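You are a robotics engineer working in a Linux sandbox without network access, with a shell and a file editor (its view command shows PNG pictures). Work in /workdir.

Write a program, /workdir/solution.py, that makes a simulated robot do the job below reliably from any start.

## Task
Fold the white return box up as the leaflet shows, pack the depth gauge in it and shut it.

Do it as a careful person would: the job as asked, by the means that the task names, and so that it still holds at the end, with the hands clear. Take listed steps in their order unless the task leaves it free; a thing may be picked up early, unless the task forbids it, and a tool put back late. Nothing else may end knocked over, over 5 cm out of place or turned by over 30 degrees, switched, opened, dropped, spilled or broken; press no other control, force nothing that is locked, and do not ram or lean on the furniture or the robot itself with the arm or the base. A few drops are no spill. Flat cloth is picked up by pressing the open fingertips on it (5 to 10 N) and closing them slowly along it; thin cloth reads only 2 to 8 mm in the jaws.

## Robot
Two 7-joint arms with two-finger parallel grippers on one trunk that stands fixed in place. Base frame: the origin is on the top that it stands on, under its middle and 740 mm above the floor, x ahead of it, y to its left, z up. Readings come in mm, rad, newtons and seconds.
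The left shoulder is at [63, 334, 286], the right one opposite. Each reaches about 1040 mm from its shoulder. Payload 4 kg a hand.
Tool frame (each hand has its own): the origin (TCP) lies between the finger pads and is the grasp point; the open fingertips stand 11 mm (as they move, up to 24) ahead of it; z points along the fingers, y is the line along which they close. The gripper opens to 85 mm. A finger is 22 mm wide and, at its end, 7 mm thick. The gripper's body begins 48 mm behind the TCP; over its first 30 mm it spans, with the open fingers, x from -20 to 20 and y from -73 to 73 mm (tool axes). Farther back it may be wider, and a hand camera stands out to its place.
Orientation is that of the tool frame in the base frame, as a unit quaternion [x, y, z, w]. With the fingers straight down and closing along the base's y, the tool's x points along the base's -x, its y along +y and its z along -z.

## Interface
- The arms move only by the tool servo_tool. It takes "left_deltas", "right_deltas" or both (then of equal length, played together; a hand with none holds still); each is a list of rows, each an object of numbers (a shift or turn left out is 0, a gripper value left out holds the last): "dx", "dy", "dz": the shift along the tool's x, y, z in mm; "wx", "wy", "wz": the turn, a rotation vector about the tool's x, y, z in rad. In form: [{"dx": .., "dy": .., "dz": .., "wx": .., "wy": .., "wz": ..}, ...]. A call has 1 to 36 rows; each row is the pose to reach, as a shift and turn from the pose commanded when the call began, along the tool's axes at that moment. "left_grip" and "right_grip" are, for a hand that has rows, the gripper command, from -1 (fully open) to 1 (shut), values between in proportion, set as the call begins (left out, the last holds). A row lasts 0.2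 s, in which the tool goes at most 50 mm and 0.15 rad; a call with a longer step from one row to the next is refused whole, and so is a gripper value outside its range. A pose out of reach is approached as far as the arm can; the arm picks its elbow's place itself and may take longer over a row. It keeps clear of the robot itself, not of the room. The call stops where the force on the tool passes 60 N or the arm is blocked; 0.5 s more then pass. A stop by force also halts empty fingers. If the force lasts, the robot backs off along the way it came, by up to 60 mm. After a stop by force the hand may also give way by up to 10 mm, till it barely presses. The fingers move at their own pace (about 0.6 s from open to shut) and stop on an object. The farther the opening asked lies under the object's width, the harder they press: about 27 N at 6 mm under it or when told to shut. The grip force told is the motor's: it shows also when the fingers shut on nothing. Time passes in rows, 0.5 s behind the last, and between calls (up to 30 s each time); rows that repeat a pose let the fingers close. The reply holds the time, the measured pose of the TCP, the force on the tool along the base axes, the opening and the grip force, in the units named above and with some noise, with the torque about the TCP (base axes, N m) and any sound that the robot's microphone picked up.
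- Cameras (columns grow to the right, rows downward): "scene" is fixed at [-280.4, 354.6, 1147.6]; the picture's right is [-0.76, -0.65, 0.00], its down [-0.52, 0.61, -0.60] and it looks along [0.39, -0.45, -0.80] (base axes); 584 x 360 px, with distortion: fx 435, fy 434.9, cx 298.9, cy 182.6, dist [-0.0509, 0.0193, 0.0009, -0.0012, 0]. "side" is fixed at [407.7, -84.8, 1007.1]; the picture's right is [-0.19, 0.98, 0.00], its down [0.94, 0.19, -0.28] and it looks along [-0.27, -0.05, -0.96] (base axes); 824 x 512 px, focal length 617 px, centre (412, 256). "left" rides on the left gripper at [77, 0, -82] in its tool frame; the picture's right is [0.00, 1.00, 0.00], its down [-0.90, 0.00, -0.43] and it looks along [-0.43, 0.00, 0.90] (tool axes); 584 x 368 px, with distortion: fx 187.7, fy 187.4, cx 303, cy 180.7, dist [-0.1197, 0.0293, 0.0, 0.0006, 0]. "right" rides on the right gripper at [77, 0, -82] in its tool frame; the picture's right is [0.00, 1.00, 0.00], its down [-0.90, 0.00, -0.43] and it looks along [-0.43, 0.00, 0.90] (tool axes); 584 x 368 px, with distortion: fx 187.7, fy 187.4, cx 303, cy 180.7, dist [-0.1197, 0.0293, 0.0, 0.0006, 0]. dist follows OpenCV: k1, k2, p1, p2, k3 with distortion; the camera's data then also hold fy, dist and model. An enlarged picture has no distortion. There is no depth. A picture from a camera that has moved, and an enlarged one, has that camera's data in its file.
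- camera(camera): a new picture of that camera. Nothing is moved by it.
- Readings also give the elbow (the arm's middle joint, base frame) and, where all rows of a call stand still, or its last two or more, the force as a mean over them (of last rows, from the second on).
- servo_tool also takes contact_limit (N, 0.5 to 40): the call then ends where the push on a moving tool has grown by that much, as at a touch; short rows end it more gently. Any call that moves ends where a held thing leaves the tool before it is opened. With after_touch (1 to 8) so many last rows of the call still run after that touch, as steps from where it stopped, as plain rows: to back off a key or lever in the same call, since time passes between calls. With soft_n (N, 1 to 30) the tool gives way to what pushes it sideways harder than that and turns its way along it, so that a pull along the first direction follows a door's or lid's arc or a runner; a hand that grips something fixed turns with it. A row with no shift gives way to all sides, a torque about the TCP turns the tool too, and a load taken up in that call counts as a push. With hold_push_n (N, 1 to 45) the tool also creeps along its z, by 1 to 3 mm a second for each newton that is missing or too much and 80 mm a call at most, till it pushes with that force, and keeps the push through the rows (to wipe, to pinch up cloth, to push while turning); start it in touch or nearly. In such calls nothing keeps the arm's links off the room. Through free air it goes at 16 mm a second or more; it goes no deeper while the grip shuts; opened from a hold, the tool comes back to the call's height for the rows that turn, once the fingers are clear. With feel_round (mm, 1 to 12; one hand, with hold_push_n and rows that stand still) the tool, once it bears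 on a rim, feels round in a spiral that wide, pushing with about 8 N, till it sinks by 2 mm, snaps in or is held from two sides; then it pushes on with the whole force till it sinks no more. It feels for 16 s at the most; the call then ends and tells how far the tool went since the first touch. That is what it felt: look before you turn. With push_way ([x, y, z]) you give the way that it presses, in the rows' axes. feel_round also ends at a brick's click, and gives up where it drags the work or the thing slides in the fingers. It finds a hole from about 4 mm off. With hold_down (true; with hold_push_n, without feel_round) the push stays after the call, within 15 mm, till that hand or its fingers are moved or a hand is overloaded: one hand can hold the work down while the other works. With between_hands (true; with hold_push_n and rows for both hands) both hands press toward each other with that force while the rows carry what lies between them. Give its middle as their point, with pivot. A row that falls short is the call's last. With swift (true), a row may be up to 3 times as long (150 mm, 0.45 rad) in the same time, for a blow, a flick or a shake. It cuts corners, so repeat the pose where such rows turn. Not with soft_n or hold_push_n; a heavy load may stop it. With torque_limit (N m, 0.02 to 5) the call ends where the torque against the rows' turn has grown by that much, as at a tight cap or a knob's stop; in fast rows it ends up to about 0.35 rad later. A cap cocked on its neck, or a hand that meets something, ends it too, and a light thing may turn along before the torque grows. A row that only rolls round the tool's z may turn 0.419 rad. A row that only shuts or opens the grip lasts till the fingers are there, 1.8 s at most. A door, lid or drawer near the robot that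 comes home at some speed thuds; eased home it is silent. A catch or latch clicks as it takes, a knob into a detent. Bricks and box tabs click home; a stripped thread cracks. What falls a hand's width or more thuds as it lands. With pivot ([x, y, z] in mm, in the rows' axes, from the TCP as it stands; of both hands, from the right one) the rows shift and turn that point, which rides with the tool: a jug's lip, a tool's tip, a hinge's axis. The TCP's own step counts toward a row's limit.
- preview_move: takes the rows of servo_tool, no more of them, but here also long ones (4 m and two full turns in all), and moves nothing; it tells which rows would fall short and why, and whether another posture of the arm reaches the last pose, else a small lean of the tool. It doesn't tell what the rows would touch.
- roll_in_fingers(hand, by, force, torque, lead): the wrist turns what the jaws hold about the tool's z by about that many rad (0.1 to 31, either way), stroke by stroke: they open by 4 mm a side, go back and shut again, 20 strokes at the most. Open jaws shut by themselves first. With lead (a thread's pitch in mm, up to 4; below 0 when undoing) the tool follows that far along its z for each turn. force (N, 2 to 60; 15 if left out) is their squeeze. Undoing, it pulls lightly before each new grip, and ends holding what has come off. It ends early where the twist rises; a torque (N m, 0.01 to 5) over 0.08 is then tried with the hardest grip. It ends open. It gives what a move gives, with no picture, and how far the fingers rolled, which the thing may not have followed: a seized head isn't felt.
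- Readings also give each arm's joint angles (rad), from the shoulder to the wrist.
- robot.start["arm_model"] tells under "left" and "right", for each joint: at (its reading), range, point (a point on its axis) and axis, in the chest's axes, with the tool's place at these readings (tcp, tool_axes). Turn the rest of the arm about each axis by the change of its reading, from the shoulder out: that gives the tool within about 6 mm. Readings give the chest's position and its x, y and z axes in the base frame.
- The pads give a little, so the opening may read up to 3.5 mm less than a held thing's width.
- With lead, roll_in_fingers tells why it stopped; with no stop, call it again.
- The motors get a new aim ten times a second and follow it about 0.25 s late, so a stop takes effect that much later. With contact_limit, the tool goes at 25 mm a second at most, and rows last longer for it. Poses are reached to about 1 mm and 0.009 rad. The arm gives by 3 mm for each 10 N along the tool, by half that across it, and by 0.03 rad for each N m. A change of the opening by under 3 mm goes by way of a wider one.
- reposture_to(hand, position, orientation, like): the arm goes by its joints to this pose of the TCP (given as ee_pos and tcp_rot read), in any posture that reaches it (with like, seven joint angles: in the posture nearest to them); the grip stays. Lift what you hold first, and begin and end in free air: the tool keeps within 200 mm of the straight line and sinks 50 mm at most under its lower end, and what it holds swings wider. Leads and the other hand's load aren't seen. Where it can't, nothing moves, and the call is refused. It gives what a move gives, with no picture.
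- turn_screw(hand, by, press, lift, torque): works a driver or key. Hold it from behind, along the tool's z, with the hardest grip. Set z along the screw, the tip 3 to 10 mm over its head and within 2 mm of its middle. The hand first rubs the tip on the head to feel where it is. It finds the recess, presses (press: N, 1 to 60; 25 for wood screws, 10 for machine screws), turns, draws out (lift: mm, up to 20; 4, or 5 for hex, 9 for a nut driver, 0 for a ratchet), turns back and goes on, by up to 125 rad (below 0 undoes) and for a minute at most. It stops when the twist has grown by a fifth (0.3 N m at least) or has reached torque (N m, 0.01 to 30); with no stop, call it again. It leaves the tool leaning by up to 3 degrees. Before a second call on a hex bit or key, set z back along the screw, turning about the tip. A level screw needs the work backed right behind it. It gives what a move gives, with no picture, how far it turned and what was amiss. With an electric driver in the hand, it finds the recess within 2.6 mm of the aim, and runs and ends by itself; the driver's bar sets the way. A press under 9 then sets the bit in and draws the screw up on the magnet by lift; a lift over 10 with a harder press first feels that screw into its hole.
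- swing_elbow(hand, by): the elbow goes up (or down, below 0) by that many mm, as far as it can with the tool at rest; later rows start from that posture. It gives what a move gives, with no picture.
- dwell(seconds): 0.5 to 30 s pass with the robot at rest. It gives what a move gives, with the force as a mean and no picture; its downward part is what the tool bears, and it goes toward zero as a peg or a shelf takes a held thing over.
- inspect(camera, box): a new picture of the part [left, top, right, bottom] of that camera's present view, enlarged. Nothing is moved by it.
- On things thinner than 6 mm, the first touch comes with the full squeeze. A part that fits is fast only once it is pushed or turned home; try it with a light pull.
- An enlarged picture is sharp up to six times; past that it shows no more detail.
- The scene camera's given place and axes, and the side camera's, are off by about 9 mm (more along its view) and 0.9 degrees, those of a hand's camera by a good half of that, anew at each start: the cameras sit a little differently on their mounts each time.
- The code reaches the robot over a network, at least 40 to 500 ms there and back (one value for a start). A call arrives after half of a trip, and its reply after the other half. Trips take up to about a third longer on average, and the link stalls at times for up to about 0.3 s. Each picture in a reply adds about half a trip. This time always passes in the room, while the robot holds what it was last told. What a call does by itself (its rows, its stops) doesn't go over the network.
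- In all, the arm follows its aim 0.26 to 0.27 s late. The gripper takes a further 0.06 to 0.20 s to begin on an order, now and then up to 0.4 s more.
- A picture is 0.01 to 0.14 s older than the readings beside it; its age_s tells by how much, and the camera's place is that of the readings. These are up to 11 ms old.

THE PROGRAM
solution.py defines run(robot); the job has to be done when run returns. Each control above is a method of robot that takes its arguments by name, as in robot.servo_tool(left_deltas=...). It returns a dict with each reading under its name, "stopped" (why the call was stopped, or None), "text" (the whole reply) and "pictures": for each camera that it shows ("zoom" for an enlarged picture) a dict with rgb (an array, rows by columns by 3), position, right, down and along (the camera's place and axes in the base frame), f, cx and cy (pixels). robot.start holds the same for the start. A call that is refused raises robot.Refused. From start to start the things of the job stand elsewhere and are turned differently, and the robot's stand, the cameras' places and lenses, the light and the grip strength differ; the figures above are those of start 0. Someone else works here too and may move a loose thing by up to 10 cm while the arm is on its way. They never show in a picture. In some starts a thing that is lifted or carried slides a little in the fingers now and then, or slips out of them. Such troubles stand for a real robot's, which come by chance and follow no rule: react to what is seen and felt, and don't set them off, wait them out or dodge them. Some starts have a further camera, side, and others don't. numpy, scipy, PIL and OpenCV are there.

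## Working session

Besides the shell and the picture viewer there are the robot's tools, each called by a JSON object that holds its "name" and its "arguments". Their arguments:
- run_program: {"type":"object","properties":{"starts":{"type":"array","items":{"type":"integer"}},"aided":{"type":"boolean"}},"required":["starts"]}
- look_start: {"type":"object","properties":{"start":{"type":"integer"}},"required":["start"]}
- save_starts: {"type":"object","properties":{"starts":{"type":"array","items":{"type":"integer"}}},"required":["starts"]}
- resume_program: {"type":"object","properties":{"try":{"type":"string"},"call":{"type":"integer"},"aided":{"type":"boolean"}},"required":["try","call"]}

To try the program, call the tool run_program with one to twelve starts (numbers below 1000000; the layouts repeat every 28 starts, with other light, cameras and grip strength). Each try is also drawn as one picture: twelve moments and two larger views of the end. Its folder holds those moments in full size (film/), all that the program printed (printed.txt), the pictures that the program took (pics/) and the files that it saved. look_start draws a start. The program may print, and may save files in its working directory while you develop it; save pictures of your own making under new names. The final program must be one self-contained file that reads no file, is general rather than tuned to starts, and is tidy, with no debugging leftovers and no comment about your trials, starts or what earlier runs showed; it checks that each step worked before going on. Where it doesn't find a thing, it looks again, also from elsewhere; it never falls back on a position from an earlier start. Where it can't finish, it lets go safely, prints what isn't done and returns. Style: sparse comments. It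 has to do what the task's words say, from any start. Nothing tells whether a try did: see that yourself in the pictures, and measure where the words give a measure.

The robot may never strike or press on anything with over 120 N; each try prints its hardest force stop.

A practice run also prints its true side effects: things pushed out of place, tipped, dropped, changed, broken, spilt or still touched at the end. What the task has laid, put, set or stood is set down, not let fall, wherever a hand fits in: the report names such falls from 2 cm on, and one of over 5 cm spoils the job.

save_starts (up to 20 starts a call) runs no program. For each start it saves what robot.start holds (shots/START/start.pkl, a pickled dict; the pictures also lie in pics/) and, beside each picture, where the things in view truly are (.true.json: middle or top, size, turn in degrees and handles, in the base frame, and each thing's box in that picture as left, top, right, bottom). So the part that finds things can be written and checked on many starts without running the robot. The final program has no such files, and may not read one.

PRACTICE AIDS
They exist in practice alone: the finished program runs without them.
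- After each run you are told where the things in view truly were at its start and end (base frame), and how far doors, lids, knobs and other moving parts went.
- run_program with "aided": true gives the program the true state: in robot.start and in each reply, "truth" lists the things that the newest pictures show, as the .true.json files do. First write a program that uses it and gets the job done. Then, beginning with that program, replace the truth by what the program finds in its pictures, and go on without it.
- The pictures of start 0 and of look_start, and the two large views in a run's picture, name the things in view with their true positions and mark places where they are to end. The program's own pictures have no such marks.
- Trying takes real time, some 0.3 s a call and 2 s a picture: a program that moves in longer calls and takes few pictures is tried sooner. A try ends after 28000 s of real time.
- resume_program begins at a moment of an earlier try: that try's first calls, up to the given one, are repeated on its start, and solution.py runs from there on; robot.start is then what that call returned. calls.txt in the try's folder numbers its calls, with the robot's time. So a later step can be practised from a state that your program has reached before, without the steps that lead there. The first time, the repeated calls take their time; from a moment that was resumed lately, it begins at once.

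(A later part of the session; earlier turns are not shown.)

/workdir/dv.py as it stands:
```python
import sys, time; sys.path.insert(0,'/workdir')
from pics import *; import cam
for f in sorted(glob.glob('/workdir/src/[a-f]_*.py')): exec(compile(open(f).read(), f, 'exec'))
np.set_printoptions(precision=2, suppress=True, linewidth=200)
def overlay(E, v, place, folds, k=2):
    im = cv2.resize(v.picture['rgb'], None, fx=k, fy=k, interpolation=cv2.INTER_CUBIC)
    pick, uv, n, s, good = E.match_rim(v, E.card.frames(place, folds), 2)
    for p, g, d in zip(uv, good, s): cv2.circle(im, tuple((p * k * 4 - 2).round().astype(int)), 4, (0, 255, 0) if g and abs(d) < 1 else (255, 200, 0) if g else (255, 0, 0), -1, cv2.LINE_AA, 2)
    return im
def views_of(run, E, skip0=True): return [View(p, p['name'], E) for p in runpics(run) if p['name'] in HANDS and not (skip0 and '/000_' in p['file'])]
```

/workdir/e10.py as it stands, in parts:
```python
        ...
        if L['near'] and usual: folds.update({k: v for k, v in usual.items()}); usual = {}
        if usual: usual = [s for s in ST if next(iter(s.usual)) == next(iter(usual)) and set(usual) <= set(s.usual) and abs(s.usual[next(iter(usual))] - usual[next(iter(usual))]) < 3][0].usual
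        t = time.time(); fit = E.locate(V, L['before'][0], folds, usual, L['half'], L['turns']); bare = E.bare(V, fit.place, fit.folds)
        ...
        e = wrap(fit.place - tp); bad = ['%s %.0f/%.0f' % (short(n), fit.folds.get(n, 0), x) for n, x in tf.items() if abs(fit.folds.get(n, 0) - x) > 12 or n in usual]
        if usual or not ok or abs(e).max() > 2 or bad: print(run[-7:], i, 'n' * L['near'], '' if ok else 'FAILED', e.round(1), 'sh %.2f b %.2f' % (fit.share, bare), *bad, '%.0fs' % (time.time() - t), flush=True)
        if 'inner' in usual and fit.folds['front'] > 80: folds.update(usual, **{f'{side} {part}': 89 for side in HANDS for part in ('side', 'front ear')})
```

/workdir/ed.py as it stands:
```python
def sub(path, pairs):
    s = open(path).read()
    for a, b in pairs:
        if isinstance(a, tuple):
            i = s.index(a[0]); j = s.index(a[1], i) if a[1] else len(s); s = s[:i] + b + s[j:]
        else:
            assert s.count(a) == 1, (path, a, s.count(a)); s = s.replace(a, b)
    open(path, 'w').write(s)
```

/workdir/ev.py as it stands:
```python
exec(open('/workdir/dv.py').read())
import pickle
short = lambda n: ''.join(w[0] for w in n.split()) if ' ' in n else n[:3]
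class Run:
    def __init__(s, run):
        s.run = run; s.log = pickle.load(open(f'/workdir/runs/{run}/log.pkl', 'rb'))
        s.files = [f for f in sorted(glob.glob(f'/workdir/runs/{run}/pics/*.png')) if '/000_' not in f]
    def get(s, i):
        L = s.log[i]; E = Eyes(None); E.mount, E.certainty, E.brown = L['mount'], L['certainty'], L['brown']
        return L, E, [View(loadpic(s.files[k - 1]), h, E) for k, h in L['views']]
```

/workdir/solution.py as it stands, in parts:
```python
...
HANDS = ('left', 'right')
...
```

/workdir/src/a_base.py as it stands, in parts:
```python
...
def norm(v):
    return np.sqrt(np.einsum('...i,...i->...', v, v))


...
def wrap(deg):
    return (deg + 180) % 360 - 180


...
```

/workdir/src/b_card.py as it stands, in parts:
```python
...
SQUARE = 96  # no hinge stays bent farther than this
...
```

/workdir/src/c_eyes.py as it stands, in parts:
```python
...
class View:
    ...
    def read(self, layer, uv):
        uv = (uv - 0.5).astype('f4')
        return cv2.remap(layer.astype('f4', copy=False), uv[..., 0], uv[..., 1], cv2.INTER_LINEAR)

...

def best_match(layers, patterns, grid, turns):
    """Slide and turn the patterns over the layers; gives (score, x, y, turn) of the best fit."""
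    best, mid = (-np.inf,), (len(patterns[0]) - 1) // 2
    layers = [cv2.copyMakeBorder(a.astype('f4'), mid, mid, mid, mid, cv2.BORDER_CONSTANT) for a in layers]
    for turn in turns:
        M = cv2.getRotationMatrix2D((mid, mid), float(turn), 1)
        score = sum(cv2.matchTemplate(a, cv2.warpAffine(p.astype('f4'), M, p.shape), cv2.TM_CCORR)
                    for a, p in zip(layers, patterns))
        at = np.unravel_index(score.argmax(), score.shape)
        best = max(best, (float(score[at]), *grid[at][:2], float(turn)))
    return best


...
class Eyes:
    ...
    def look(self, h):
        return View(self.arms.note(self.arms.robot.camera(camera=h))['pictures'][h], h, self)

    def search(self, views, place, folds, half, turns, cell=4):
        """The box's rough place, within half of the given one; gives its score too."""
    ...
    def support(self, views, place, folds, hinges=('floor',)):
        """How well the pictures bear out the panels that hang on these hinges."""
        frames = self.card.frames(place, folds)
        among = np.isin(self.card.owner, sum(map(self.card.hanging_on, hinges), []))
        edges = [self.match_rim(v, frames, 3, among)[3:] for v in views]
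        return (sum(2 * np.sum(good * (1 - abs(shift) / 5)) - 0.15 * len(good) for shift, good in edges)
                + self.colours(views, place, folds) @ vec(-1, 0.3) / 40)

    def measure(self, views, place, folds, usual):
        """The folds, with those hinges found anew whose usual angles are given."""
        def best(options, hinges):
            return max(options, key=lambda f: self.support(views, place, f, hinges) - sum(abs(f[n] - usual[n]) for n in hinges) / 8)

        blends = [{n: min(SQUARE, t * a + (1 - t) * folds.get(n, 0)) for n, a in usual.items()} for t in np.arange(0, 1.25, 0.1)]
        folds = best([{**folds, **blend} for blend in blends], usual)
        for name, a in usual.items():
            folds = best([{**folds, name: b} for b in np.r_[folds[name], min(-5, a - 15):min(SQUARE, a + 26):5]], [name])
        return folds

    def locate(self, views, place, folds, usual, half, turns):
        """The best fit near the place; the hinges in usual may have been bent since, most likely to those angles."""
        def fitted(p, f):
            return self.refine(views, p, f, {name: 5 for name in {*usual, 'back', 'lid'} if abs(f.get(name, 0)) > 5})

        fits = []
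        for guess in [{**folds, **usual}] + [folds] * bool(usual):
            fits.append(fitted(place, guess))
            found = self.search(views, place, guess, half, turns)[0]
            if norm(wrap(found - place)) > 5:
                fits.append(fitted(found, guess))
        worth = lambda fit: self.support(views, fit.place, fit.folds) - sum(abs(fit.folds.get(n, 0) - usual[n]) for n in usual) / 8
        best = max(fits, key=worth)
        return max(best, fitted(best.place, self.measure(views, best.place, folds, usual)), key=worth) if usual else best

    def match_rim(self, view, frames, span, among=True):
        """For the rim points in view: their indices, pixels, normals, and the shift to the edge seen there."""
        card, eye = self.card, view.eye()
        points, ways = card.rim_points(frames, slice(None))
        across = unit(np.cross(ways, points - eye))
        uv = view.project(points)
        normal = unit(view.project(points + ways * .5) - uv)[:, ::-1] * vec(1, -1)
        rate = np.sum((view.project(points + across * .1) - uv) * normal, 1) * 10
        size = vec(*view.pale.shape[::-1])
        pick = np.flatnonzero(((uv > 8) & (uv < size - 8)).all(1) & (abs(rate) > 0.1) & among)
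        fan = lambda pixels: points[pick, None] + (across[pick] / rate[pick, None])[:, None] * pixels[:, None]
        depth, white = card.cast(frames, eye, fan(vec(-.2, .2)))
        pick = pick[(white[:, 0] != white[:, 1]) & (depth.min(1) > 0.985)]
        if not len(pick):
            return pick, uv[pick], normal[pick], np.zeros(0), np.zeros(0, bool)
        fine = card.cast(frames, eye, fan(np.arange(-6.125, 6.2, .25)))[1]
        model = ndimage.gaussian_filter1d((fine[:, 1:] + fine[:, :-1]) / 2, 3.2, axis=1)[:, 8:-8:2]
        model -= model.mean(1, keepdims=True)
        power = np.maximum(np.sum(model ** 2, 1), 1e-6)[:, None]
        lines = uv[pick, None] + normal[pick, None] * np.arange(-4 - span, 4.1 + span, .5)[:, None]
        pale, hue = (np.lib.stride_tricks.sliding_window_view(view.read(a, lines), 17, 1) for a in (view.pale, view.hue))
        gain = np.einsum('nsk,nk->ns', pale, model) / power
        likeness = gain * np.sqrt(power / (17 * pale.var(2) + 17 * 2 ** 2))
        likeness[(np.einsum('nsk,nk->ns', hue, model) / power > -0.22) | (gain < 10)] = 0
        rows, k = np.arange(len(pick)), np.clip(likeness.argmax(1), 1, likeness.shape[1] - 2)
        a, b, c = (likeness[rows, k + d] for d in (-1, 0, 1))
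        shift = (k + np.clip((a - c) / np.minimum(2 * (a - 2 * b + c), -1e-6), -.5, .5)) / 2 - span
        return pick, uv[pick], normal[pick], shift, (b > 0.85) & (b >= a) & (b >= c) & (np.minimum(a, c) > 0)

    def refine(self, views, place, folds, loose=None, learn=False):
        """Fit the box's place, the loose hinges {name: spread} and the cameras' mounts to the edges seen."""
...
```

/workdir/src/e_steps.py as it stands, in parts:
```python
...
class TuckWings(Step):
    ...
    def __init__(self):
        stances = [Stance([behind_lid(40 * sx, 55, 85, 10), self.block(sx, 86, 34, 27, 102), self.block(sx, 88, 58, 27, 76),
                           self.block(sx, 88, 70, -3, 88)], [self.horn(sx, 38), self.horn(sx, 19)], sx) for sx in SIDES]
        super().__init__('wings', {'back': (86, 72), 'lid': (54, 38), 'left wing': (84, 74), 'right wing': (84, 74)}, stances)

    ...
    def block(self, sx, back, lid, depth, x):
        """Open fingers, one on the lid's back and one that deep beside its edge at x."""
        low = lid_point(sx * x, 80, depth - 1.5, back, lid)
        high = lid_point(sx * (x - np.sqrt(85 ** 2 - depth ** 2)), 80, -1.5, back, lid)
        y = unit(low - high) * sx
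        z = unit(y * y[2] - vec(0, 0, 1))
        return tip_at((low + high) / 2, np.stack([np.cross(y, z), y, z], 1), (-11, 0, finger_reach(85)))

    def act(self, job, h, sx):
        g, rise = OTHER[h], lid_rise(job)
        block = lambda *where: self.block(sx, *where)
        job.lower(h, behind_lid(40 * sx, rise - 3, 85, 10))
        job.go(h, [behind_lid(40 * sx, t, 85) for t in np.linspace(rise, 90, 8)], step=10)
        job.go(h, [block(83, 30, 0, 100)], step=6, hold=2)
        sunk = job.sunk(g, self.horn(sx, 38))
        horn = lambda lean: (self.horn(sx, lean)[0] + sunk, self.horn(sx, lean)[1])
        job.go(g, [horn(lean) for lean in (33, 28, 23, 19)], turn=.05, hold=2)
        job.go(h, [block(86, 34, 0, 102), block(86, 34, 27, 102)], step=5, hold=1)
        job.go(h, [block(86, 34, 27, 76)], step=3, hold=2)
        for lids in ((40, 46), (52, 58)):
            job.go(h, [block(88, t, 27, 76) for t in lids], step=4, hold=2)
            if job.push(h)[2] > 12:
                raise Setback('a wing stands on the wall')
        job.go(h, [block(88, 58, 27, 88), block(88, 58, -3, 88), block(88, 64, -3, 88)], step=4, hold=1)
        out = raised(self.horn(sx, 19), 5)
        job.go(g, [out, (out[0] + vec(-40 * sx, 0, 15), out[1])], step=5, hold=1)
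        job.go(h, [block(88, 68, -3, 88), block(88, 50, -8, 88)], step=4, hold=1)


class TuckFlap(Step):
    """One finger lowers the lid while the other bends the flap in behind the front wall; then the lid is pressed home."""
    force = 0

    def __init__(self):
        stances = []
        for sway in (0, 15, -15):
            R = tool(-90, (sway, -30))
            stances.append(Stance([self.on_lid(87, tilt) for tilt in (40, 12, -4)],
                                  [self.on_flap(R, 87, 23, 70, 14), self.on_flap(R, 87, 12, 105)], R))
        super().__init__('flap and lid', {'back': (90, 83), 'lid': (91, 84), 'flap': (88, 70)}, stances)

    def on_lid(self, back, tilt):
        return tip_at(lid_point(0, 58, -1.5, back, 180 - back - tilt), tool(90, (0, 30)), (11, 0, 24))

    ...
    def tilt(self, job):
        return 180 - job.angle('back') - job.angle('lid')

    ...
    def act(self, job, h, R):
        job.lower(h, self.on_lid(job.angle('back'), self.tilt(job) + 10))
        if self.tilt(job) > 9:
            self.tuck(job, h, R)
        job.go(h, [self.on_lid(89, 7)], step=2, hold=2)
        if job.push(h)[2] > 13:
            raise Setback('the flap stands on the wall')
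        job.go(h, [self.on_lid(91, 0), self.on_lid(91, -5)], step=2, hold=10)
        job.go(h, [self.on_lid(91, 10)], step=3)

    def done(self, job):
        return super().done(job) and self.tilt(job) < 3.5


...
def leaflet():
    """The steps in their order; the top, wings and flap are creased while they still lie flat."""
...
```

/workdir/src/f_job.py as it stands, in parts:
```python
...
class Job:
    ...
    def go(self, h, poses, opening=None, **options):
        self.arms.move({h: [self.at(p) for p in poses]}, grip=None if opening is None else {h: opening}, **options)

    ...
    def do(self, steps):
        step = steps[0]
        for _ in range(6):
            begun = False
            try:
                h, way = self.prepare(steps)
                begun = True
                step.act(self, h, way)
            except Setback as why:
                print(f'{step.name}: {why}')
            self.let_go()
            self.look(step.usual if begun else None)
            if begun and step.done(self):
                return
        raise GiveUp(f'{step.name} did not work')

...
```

```bash
cd /workdir; sed -i 's/for s in ST if next(iter(s.usual))/for s in ST if s.usual and next(iter(s.usual))/' e10.py; export OMP_NUM_THREADS=1; (python3 e10.py 060_start2:0:65 > /tmp/a.txt 2>&1 &) ; python3 e10.py 060_start24 060_start20:0:74; cat /tmp/a.txt
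```

```text
start24 10   [ 1.  -0.3  0.2] sh 0.54 b 0.00 lfe -28/-27 ls 81/81 lbe -27/-27 4s
start24 13   [0.3 0.2 0.1] sh 0.49 b 0.00 rfe -20/-13 rs 79/79 rbe -16/-13 4s
start24 15 n  [ 2.1 -0.2  0.3] sh 0.23 b 0.00 1s
start24 16   [ 0.8  0.1 -0.1] sh 0.56 b 0.00 rfe 81/83 rbe 83/83 4s
start24 23   [ 0.1 -0.6  0.2] sh 0.50 b 0.00 lfe 83/82 lbe 79/81 4s
start24 25 n FAILED [ 0.4 -0.4  0.2] sh 0.18 b 0.00 1s
start24 26   [-0.1 -0.3  0.3] sh 0.26 b 0.00 top 78/71 3s
start24 29   [ 1.9 -0.2  0.6] sh 0.30 b 0.00 top 78/62 fro 45/44 3s
start24 30   [ 1.9 -0.4  0.4] sh 0.42 b 0.00 top 78/62 1s
start24 31 n  [ 0.6 -1.1  0. ] sh 0.34 b 0.00 top 78/62 1s
start24 32   [-0.1 -1.3  0.2] sh 0.52 b 0.00 inn 0/6 top 78/72 fro 48/48 5s
start24 35   [ 0.5 -1.   0.2] sh 0.51 b 0.00 inn 0/39 top 82/66 fro 52/52 5s
start24 36   [ 0.3 -1.4  0.2] sh 0.51 b 0.00 inn 0/39 top 82/66 1s
start24 37 n  [ 0.2 -1.5  0.2] sh 0.37 b 0.00 inn 0/39 top 82/66 1s
start24 38   [3.5 1.5 1.2] sh 0.46 b 0.03 inn 96/97 top 82/82 fro 90/89 4s
start24 41   [-0.1 -0.4 -0.1] sh 0.63 b 0.00 lw 61/63 3s
start24 44   [ 0.1 -0.4 -0. ] sh 0.59 b 0.00 rw 57/61 3s
start24 49   [-0.1  0.   0.1] sh 0.54 b 0.00 fla 73/67 3s
start24 52   [ 0.3  0.8 -0.4] sh 0.52 b 0.00 bac 25/25 lid 0/0 4s
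start24 55   [-0.2 -0.1 -0.4] sh 0.46 b 0.00 bac 47/46 lid 12/14 4s
start24 60   [ 0.1 -0.3 -0.1] sh 0.56 b 0.01 bac 91/89 rw 85/84 lid 50/52 lw 70/85 6s
start24 61   [ 0.4 -0.6 -0.2] sh 0.46 b 0.01 lw 70/85 1s
start24 62 n  [ 0.7 -0.5 -0.1] sh 0.23 b 0.01 lw 70/86 1s
start24 63 n  [-0.2 -0.9 -0.2] sh 0.29 b 0.00 lw 70/86 1s
start24 64   [ 2.6  0.8 -0.2] sh 0.62 b 0.02 bac 93/91 lid 84/92 fla 80/88 lw 70/87 4s
start20 6   [-0.5  0.4  0.1] sh 0.59 b 0.00 lbe -23/-23 ls 82/81 lfe -23/-23 4s
start20 9   [-0.   1.1 -0.3] sh 0.63 b 0.00 rfe -25/-25 rs 81/81 rbe -26/-25 4s
start20 12   [-0.4  0.9 -0.2] sh 0.60 b 0.00 rfe 80/82 rbe 82/84 4s
start20 14   [0.  1.4 0.2] sh 0.52 b 0.00 rbe 82/70 1s
start20 15   [0.1 1.5 0.2] sh 0.52 b 0.00 rbe 82/70 1s
start20 16   [ 0.1  1.2 -0.4] sh 0.51 b 0.00 rbe 82/70 1s
start20 17   [ 0.2  0.5 -0.3] sh 0.59 b 0.00 rbe 82/70 1s
start20 18   [ 0.4  0.7 -0.3] sh 0.60 b 0.00 rbe 82/70 1s
start20 19 n  [-0.2  0.4 -0.3] sh 0.38 b 0.00 rbe 82/70 1s
start20 20   [-0.6  1.3 -0.2] sh 0.58 b 0.00 rbe 82/70 lbe 79/82 lfe 81/81 4s
start20 21   [-0.1  1.3 -0.1] sh 0.33 b 0.00 rbe 82/70 1s
start20 22 n  [-0.2  1.4 -0. ] sh 0.24 b 0.00 rbe 82/70 1s
start20 23   [-0.5  0.3 -0.1] sh 0.30 b 0.00 top 79/72 rbe 82/70 3s
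start20 24   [-0.6  0.3 -0. ] sh 0.31 b 0.00 rbe 82/70 1s
start20 25 n  [ 0.2 -0.9 -0.3] sh 0.23 b 0.00 rbe 82/70 1s
start20 26   [-0.7  1.3  0.1] sh 0.29 b 0.00 top 79/61 rbe 82/70 fro 47/46 4s
start20 27   [-1.2  0.8 -0. ] sh 0.42 b 0.00 top 79/61 rbe 82/70 1s
start20 28 n  [ 0.6  0.6 -0.4] sh 0.34 b 0.00 top 79/61 rbe 82/70 1s
start20 29   [ 0.   0.9 -0.1] sh 0.50 b 0.02 top 82/83 rbe 82/70 fro 89/89 inn 96/96 4s
start20 30   [-0.2  0.2 -0.2] sh 0.76 b 0.00 rbe 82/70 1s
start20 31 n  [-0.5  0.1 -0.1] sh 0.49 b 0.00 rbe 82/70 1s
start20 32   [ 0.4  0.7 -0. ] sh 0.73 b 0.00 top 82/88 rbe 82/70 fro 89/89 inn 96/91 4s
start20 33   [-0.1  0.4 -0.1] sh 0.71 b 0.00 rbe 82/70 1s
start20 34 n  [-0.2  1.1  0.1] sh 0.53 b 0.00 rbe 82/70 1s
start20 35   [-0.5  0.9 -0.4] sh 0.69 b 0.00 lw 61/63 rbe 82/70 3s
start20 36   [-0.7  1.8 -0.3] sh 0.68 b 0.00 rbe 82/70 1s
start20 37 n  [-0.7  1.3 -0.5] sh 0.44 b 0.00 rbe 82/70 1s
start20 38   [-0.7  1.5  0.2] sh 0.69 b 0.00 rbe 82/70 rw 5/7 3s
start20 39   [-0.7  1.5  0.2] sh 0.68 b 0.00 rbe 82/70 1s
start20 40 n  [-0.6  1.  -0. ] sh 0.45 b 0.00 rbe 82/70 1s
start20 41   [-0.3  2.2  0.6] sh 0.67 b 0.00 rbe 82/70 rw 57/60 3s
start20 42   [-0.2  1.1  0.4] sh 0.74 b 0.00 rbe 82/70 1s
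start20 43   [-0.4  0.9 -0.1] sh 0.73 b 0.00 rbe 82/70 1s
start20 44   [-1.1  1.2  0. ] sh 0.55 b 0.00 rbe 82/70 1s
start20 45 n  [-0.9  1.3  0.1] sh 0.41 b 0.00 rbe 82/70 1s
start20 46   [-1.4  1.  -0.1] sh 0.54 b 0.00 fla 67/70 rbe 82/70 3s
start20 47   [-1.   1.7 -0. ] sh 0.63 b 0.00 rbe 82/70 1s
start20 48 n  [-0.3  1.6 -0.1] sh 0.53 b 0.00 rbe 82/70 1s
start20 49   [-1.2  0.7  0.5] sh 0.55 b 0.00 lid 0/16 bac 11/1 3s
start20 50   [-1.   0.   0.5] sh 0.47 b 0.01 lid 0/16 1s
start20 51 n  [-0.1  0.2  0.4] sh 0.37 b 0.01 lid 0/16 1s
start20 52   [-0.8  0.3  0.5] sh 0.59 b 0.01 lid -5/11 bac 26/17 4s
start20 53   [-0.5  0.   0.5] sh 0.40 b 0.00 lid -5/11 bac 30/17 1s
start20 54 n  [0.1 1.7 0. ] sh 0.30 b 0.00 lid -5/11 bac 29/17 1s
start20 55   [-1.3 -0.6  0.6] sh 0.46 b 0.00 lid 11/16 bac 47/43 3s
start20 60   [-0.2  0.9  0.6] sh 0.67 b 0.00 lw 84/85 lid 54/52 bac 88/89 rw 84/85 6s
start20 62 n FAILED [-12.9  -9.1   1. ] sh 0.14 b 0.07 lw 84/63 lid 52/34 bac 91/49 rw 84/60 1s
start20 63   [-177.7 -116.1   20.2] sh 0.33 b 0.00 lw 80/63 lid 48/33 bac 70/46 rw 75/60 5s
start20 64   [-0.1  0.4 -0. ] sh 0.34 b 0.08 lw 80/63 lid 56/33 rw 75/60 1s
start20 65 n FAILED [-0.6 -0.   0.5] sh 0.17 b 0.07 lw 80/63 lid 60/33 rw 75/60 1s
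start20 66   [ 164.6 -112.8  -16.7] sh 0.44 b 0.00 lw 85/63 lid 25/32 bac 54/71 rw 85/60 5s
start20 67   [-2.  -0.2  0.6] sh 0.57 b 0.00 lw 85/63 rw 85/60 1s
start20 68 n  [-2.9  0.6  0.6] sh 0.43 b 0.01 lw 85/63 rw 85/60 1s
start20 69   [0.3 0.1 0.2] sh 0.63 b 0.00 lw 84/86 lid 59/59 bac 84/84 rw 84/86 6s
start20 73   [-0.3  0.7  0.1] sh 0.75 b 0.00 fla 60/92 lid 76/76 bac 89/89 4s
_start2 12   [ 0.4 -0.8 -0.4] sh 0.53 b 0.00 lfe -25/-25 ls 81/81 lbe -25/-25 4s
_start2 15   [ 0.9 -0.8 -0.1] sh 0.55 b 0.00 rfe -21/-21 rs 81/80 rbe -22/-21 4s
_start2 18   [ 0.5  0.  -0.2] sh 0.55 b 0.00 rfe 79/82 rbe 82/83 4s
_start2 20  FAILED [-85.1 124.1  89.7] sh 0.16 b 0.14 1s
_start2 23  FAILED [-30.1 113.7 136.7] sh 0.05 b 0.26 1s
_start2 26  FAILED [156.6 156.6 134.8] sh 0.09 b 0.27 1s
_start2 29  FAILED [-34.4 106.7  47.7] sh 0.08 b 0.43 1s
_start2 33   [0.7 0.1 0.4] sh 0.62 b 0.00 lfe 83/82 lbe 79/83 4s
_start2 36   [ 1.2 -0.   0.4] sh 0.28 b 0.00 top 75/73 4s
_start2 39   [0.8 0.7 0.6] sh 0.30 b 0.00 fro 44/42 3s
_start2 42   [1.7 1.9 0.9] sh 0.51 b 0.02 inn 96/97 top 82/82 fro 89/89 4s
_start2 47   [ 0.6  0.  -0.1] sh 0.65 b 0.00 lw 59/60 3s
_start2 50   [ 0.9  0.5 -0.1] sh 0.65 b 0.00 rw 67/62 3s
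_start2 53   [ 0.8 -0.7 -0. ] sh 0.50 b 0.00 fla 73/70 3s
_start2 56   [-0.6  0.3 -0.2] sh 0.55 b 0.00 bac 23/24 lid 0/-1 4s
_start2 59   [-0.4  0.2 -0.1] sh 0.42 b 0.00 bac 46/46 lid 14/14 4s
_start2 64   [-13.5  40.5   0.2] sh 0.18 b 0.04 rw 95/62 bac 96/49 lid 78/23 lw 75/60 6s
```

```bash
cd /workdir; cat > e11.py <<'E'
"""RUN LOOK hinge...: support against one hinge's angle about the true state"""
exec(open('/workdir/ev.py').read())
r = Run(sys.argv[1]); L, E, V = r.get(int(sys.argv[2])); tp, tf = L['truth']
fit = E.refine(V, tp, tf); print(wrap(fit.place - tp), 'share %.2f n %d support %.0f' % (fit.share, fit.count, E.support(V, fit.place, tf)))
for n in sys.argv[3:]:
    print(n, round(tf[n]), ' '.join('%d:%.0f' % (a, E.support(V, fit.place, {**tf, n: a}, [n])) for a in range(int(tf[n] // 5 * 5) - 30, 100, 5)))
cv2.imwrite('/tmp/o.png', np.vstack([overlay(E, v, fit.place, tf) for v in V])[..., ::-1])
E
python3 e11.py 060_start20 60 'left wing' 'right wing'; python3 e11.py 060_start20 69 'left wing' 'right wing';python3 e11.py 060_start24 64 lid back flap; python3 e11.py 060_start24 60 'left wing' 'right wing'; cp /tmp/o.png /tmp/o1.png; python3 e11.py 060_start2 64 lid back 'left wing' 'right wing'
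```

```text
[-0.01  0.89  0.5 ] share 0.70 n 220 support 501
left wing 85 50:119 55:122 60:124 65:128 70:136 75:133 80:147 85:145 90:145 95:145
right wing 85 50:115 55:122 60:128 65:133 70:151 75:150 80:149 85:150 90:150 95:150
[-0.15  0.41 -0.03] share 0.68 n 192 support 452
left wing 86 55:119 60:126 65:147 70:151 75:149 80:149 85:149 90:149 95:150
right wing 86 55:120 60:122 65:127 70:139 75:131 80:148 85:147 90:147 95:147
[ 2.15  0.48 -0.13] share 0.65 n 179 support 514
lid 92 60:162 65:179 70:192 75:216 80:233 85:239 90:213 95:213
back 91 60:73 65:121 70:143 75:173 80:222 85:281 90:320 95:313
flap 88 55:202 60:170 65:170 70:170 75:170 80:170 85:170 90:170 95:170
[ 0.5  -1.   -0.37] share 0.57 n 177 support 415
left wing 85 50:115 55:119 60:125 65:123 70:148 75:146 80:146 85:147 90:147 95:149
right wing 84 50:110 55:112 60:114 65:118 70:131 75:124 80:143 85:143 90:143 95:143
[ 0.61 -0.26  0.23] share 0.37 n 183 support 391
lid 23 -10:-183 -5:-160 0:-128 5:-99 10:-52 15:26 20:89 25:180 30:66 35:37 40:21 45:24 50:29 55:24 60:30 65:22 70:25 75:41 80:44 85:48 90:52 95:47
back 49 15:-225 20:-214 25:-186 30:-143 35:-92 40:-23 45:37 50:210 55:52 60:25 65:1 70:3 75:11 80:14 85:21 90:33 95:39
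left wing 60 25:96 30:104 35:123 40:121 45:106 50:132 55:154 60:161 65:152 70:145 75:141 80:133 85:130 90:127 95:132
right wing 62 30:104 35:105 40:106 45:106 50:113 55:118 60:127 65:130 70:123 75:119 80:120 85:114 90:113 95:118
```

View /tmp/o1.png

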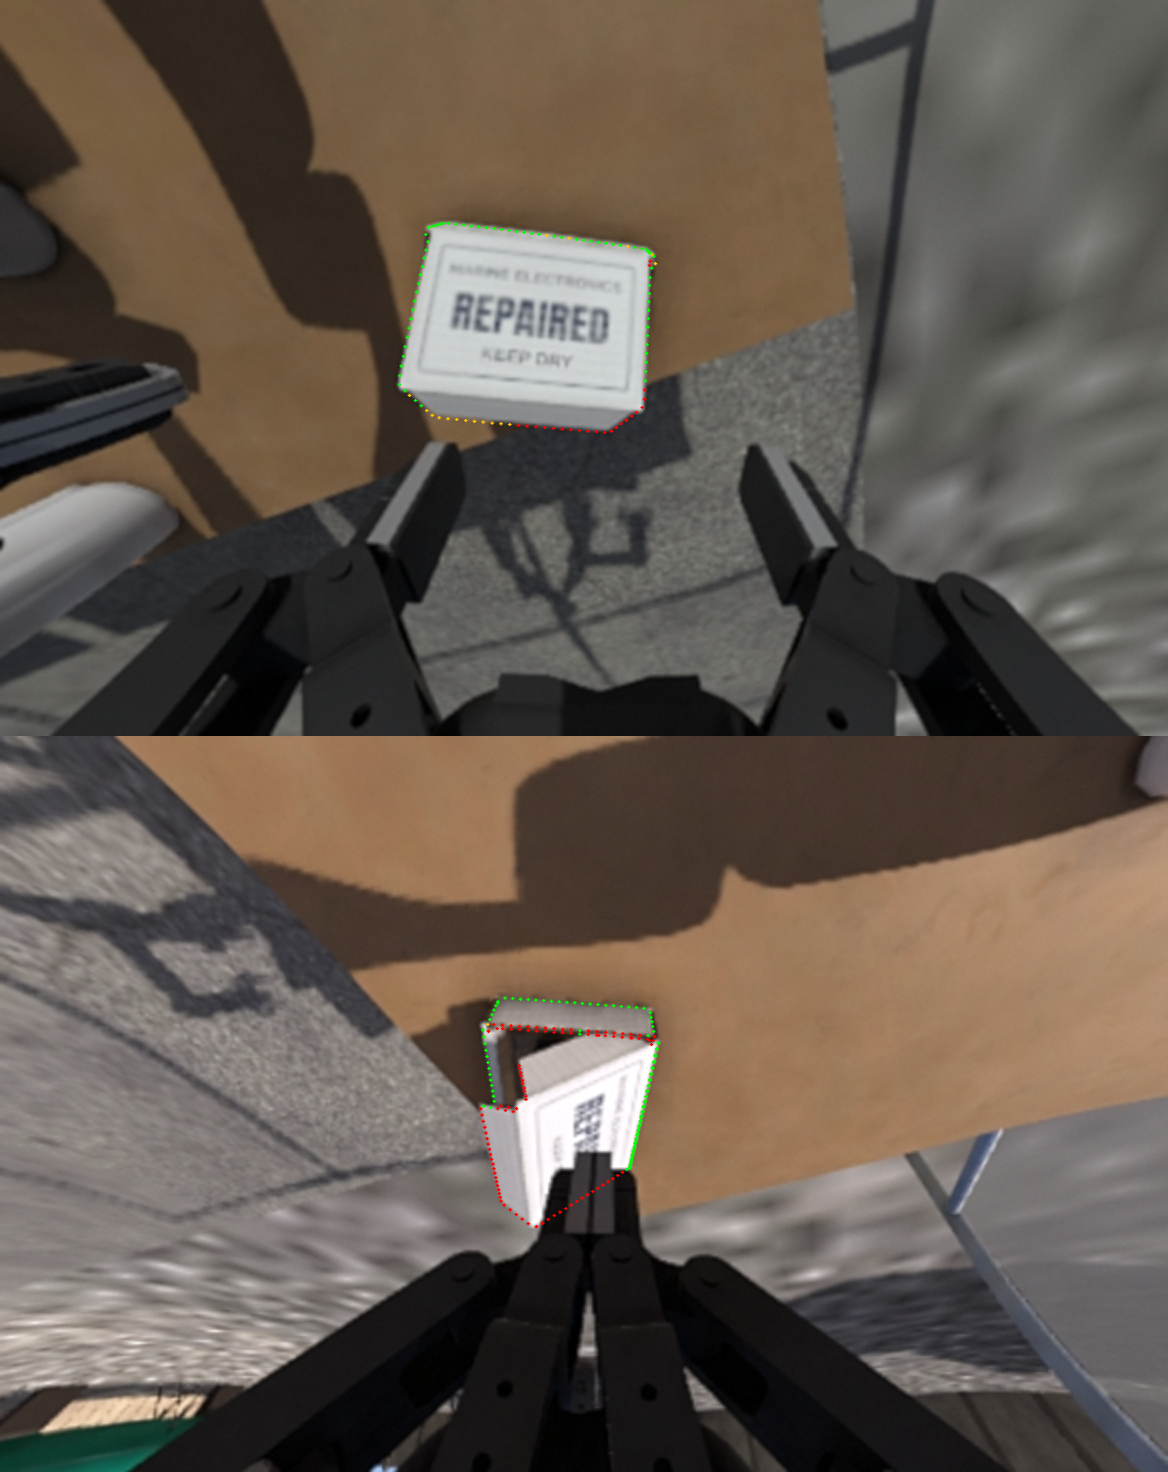

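```bash
cd /workdir; cat > /tmp/p3.py <<'E'
from ed import sub
sub('src/c_eyes.py', [
("""        blends = [{n: min(SQUARE, t * a + (1 - t) * folds.get(n, 0)) for n, a in usual.items()} for t in np.arange(0, 1.25, 0.1)]
        folds = best([{**folds, **blend} for blend in blends], usual)
""", """        folds = best([blend(folds, usual, t) for t in np.arange(0, 1.25, 0.1)], usual)
"""),
("""def best_match(""", """def blend(folds, usual, share):
    return {**folds, **{n: min(SQUARE, share * a + (1 - share) * folds.get(n, 0)) for n, a in usual.items()}}


def best_match("""),
(("        def fitted(p, f):", "    def match_rim("), '''        def fitted(p, f):
            loose = {name: 5 for name in (*usual, 'back', 'lid', 'left side', 'right side') if abs(f.get(name, 0)) > 5}
            fit = self.refine(views, p, f, loose)
            return self.support(views, fit.place, fit.folds) - sum(abs(fit.folds.get(n, 0) - usual[n]) for n in usual) / 8, fit

        fits, best = [], lambda options: max(options, key=lambda option: option[0])[1]
        for share in (1, 0, .2, .5) if usual else (0,):
            guess = blend(folds, usual, share)
            found = self.search(views, place, guess, half, turns)[0]
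            new = [fitted(p, guess) for p in [place, found][:1 + (norm(wrap(found - place)) > 5)]]
            if usual:
                new.append(fitted(best(new).place, self.measure(views, best(new).place, folds, usual)))
            fits += new
            if best(fits).share > 0.5:
                break
        return best(fits)

'''),
])
sub('src/e_steps.py', [
("'left wing': (84, 74), 'right wing': (84, 74)}", "'left wing': (85, 67), 'right wing': (85, 67)}"),
("""        job.go(h, [block(88, 68, -3, 88), block(88, 50, -8, 88)], step=4, hold=1)
""", """        job.go(h, [block(88, 68, -3, 88), block(88, 50, -8, 88)], step=4, hold=1)

    def done(self, job):
        tucked = super().done(job)
        if tucked:
            job.folds.update({f'{side} {part}': 86 for side in HANDS for part in ('wing', 'back ear')})
        return tucked
"""),
("{'back': (90, 83), 'lid': (91, 84), 'flap': (88, 70)}, stances)\n", "{'back': (90, 83), 'lid': (91, 78), 'flap': (88, 0)}, stances)\n        self.presses = 0\n"),
("""        job.go(h, [self.on_lid(91, 10)], step=3)
""", """        job.go(h, [self.on_lid(91, 10)], step=3)
        self.presses += 1
"""),
("return super().done(job) and self.tilt(job) < 3.5", "return super().done(job) and self.tilt(job) < (-90, 4, 9)[min(self.presses, 2)]"),
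])
sub('src/f_job.py', [
("""            self.look(step.usual if begun else None)
""", """            if begun:
                self.folds.update({hinge: step.before.get(hinge, 0) for hinge in step.usual})
            self.look(step.usual if begun else None)
"""),
])
E
python3 /tmp/p3.py; python3 - <<'E'
import re
s=open('/workdir/e10.py').read()
s=s.replace("""abs(s.usual[next(iter(usual))] - usual[next(iter(usual))]) < 3][0].usual""","""abs(s.usual[next(iter(usual))] - usual[next(iter(usual))]) < 3][0]; folds.update({n: usual.before.get(n, 0) for n in usual.usual}); usual = usual.usual""")
s=s.replace("if 'inner' in usual and","if 'left wing' in usual and 'lid' in usual and fit.folds['back'] > 72: folds.update({f'{side} {part}': 86 for side in HANDS for part in ('wing', 'back ear')})\n        if 'inner' in usual and")
s=s.replace("if usual or not ok or abs(e).max() > 2 or bad:","if usual or not ok or abs(e).max() > 2:")
open('/workdir/e10.py','w').write(s)
E
export OMP_NUM_THREADS=1; (python3 e10.py 060_start2:33:65 060_start24:26:65 > /tmp/a.txt 2>&1 &) ; python3 e10.py  060_start20:26:90; sleep 20; cat /tmp/a.txt
```

```text
start20 26   [-0.5  0.3 -0.1] sh 0.43 b 0.00 fro 45/46 8s
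start20 29   [-0.2  0.7 -0. ] sh 0.67 b 0.00 top 95/83 fro 88/89 inn 96/96 3s
start20 32   [0.4 0.9 0. ] sh 0.72 b 0.00 top 82/88 fro 89/89 inn 96/91 3s
start20 35   [-0.2  0.8 -0.5] sh 0.69 b 0.00 lw 61/63 2s
start20 38   [-0.7  1.6  0.3] sh 0.70 b 0.00 rw 5/7 2s
start20 41   [-0.2  2.3  0.7] sh 0.69 b 0.00 rw 56/60 2s
start20 46   [-1.1  0.  -0.2] sh 0.56 b 0.00 fla 70/70 2s
start20 49   [-0.6  1.7  0.5] sh 0.52 b 0.00 lid 0/16 bac 13/1 3s
start20 52   [0.4 0.7 0.4] sh 0.52 b 0.00 lid 0/11 rbe 70/84 bac 26/17 3s
start20 55   [-0.2 -0.6  0.4] sh 0.48 b 0.00 lid 10/16 rbe 70/84 bac 48/43 10s
start20 60   [-0.3  0.9  0.5] sh 0.66 b 0.00 lw 85/85 lid 53/52 rbe 70/89 bac 89/89 rw 85/85 5s
start20 62 n  [-12.4  -9.    0.8] sh 0.19 b 0.07 lw 86/63 lid 52/34 bac 91/49 rw 86/60 1s
start20 63   [-0.2  0.8 -0.1] sh 0.46 b 0.00 lw 65/63 lid 31/33 bac 48/46 rw 59/60 19s
start20 66   [-0.7  0.7  0.4] sh 0.47 b 0.00 lw 67/63 lid 30/32 bac 46/71 rw 58/60 19s
start20 69   [0.2 0.3 0. ] sh 0.75 b 0.00 lw 69/86 lid 58/59 bac 85/84 rw 80/86 5s
start20 73   [-0.2  0.8  0.1] sh 0.85 b 0.00 fla 60/92 lid 76/76 bac 89/89 4s
start20 77   [0.  1.6 0.3] sh 0.83 b 0.00 fla 90/86 lid 80/80 bac 86/85 4s
start20 79   [0.3 1.2 0.4] sh 0.81 b 0.00 fla 90/87 lid 80/80 bac 86/85 4s
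start20 81   [0.8 0.8 0.4] sh 0.79 b 0.00 fla 90/87 lid 80/80 bac 87/85 4s
start20 83   [0.4 1.4 0.3] sh 0.79 b 0.00 fla 95/87 lid 80/80 bac 86/86 4s
_start2 33   [1.  0.  0.4] sh 0.66 b 0.00 lfe 84/82 lbe 80/83 2s
_start2 36   [ 0.6 -0.2  0.3] sh 0.36 b 0.01 top 73/73 9s
_start2 39   [0.3 0.1 0.5] sh 0.39 b 0.00 fro 42/42 10s
_start2 42   [ 1.7 -0.   0.2] sh 0.63 b 0.00 inn 96/97 top 82/82 fro 89/89 4s
_start2 47   [ 0.7  0.  -0.2] sh 0.65 b 0.00 lw 58/60 2s
_start2 50   [ 1.2  0.6 -0. ] sh 0.64 b 0.00 rw 67/62 2s
_start2 53   [ 0.7 -0.7 -0.2] sh 0.50 b 0.01 fla 73/70 2s
_start2 56   [0.3 0.9 0.1] sh 0.56 b 0.00 bac 23/24 lid 0/-1 3s
_start2 59   [0.7 0.9 0.1] sh 0.42 b 0.00 bac 46/46 lid 15/14 10s
_start2 63 n  [2.1 2.1 0.7] sh 0.27 b 0.02 1s
_start2 64   [-7.9 26.4  0.4] sh 0.21 b 0.07 rw 65/62 bac 61/49 lid 27/23 lw 55/60 19s
start24 26   [-0.1 -0.2  0.3] sh 0.37 b 0.00 top 77/71 9s
start24 29   [ 0.7 -0.2  0.3] sh 0.40 b 0.00 top 77/62 fro 43/44 9s
start24 32   [ 0.2 -1.6  0.3] sh 0.51 b 0.00 inn 29/6 top 50/72 fro 50/48 4s
start24 35   [ 0.7 -1.1  0.3] sh 0.52 b 0.00 inn 0/39 top 81/66 fro 53/52 8s
start24 38   [ 0.3 -0.3  0.1] sh 0.64 b 0.00 inn 95/97 top 94/82 fro 90/89 3s
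start24 41   [-0.  -0.4 -0.1] sh 0.62 b 0.00 lw 60/63 2s
start24 44   [ 0.3 -0.5 -0.1] sh 0.60 b 0.00 rw 58/61 2s
start24 49   [-0.6 -0.3 -0.1] sh 0.53 b 0.01 fla 72/67 2s
start24 52   [ 0.4  0.8 -0.4] sh 0.55 b 0.01 bac 25/25 lid 0/0 3s
start24 55   [ 0.4  0.2 -0.4] sh 0.47 b 0.00 bac 47/46 lid 12/14 10s
start24 60   [ 0.1 -0.3 -0.2] sh 0.57 b 0.01 bac 91/89 rw 85/84 lid 50/52 lw 70/85 5s
```

```bash
cd /workdir; cat > /tmp/d.py <<'E'
exec(open('/workdir/ev.py').read())
r = Run('060_start2'); L, E, V = r.get(64); tp, tf = L['truth']; st = leaflet()[13]
folds = {**tf, **{n: st.before[n] for n in st.usual}}; place = L['before'][0]
for share in (0, .1, .2, .3, .5, 1):
    g = blend(folds, st.usual, share); f, sc = E.search(V, place, g, 130, range(-42, 43, 3))
    fit = E.refine(V, f, g, {n: 5 for n in st.usual})
    m = E.measure(V, fit.place, folds, st.usual); fit2 = E.refine(V, fit.place, m, {n: 5 for n in st.usual})
    print(share, wrap(f - tp), '%.2f' % sc, '|', wrap(fit.place - tp), '%.2f' % fit.share, [round(fit.folds[n]) for n in st.usual], '%.0f' % E.support(V, fit.place, fit.folds), '|', wrap(fit2.place - tp), '%.2f' % fit2.share, [round(fit2.folds[n]) for n in st.usual])
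f, sc = E.search(V, place, tf, 130, range(-42, 43, 3)); print(wrap(f - tp), sc)
cv2.imwrite('/tmp/o.png', np.vstack([overlay(E, v, tp, tf) for v in V])[..., ::-1])
E
python3 /tmp/d.py
```

```text
0 [ 30.84 -71.44   0.62] 0.22 | [ 33.76 -83.     3.93] 0.02 [55, 21, 62, 61] 9 | [ 34.11 -59.85  14.26] 0.04 [85, 41, 85, 85]
0.1 [ 22.84 -47.44   0.62] 0.24 | [ 21.57 -57.63   0.01] 0.03 [54, 21, 63, 63] -10 | [ 14.69 -41.3    0.21] 0.14 [-1, 59, 34, 93]
0.2 [ 10.84 -19.44   0.62] 0.27 | [0.95 0.45 0.37] 0.13 [59, 26, 66, 66] 124 | [-0.09  1.11  0.6 ] 0.28 [96, 78, 85, 85]
0.3 [2.84 8.56 0.62] 0.28 | [0.6  0.15 0.34] 0.37 [50, 22, 60, 64] 393 | [-0.12  1.1   0.55] 0.29 [96, 78, 85, 85]
0.5 [-9.16 28.56  0.62] 0.20 | [-9.16 29.16  0.28] 0.19 [65, 33, 73, 73] 147 | [-8.58 25.62  0.3 ] 0.20 [60, 27, 59, 63]
1 [-17.16  40.56   0.62] 0.17 | [-12.71  40.48   0.43] 0.06 [84, 52, 85, 85] 42 | [-9.6  27.27 -0.1 ] 0.16 [96, 81, 85, 90]
[ 14.84 -35.44   0.62] 0.24537526071071625
```

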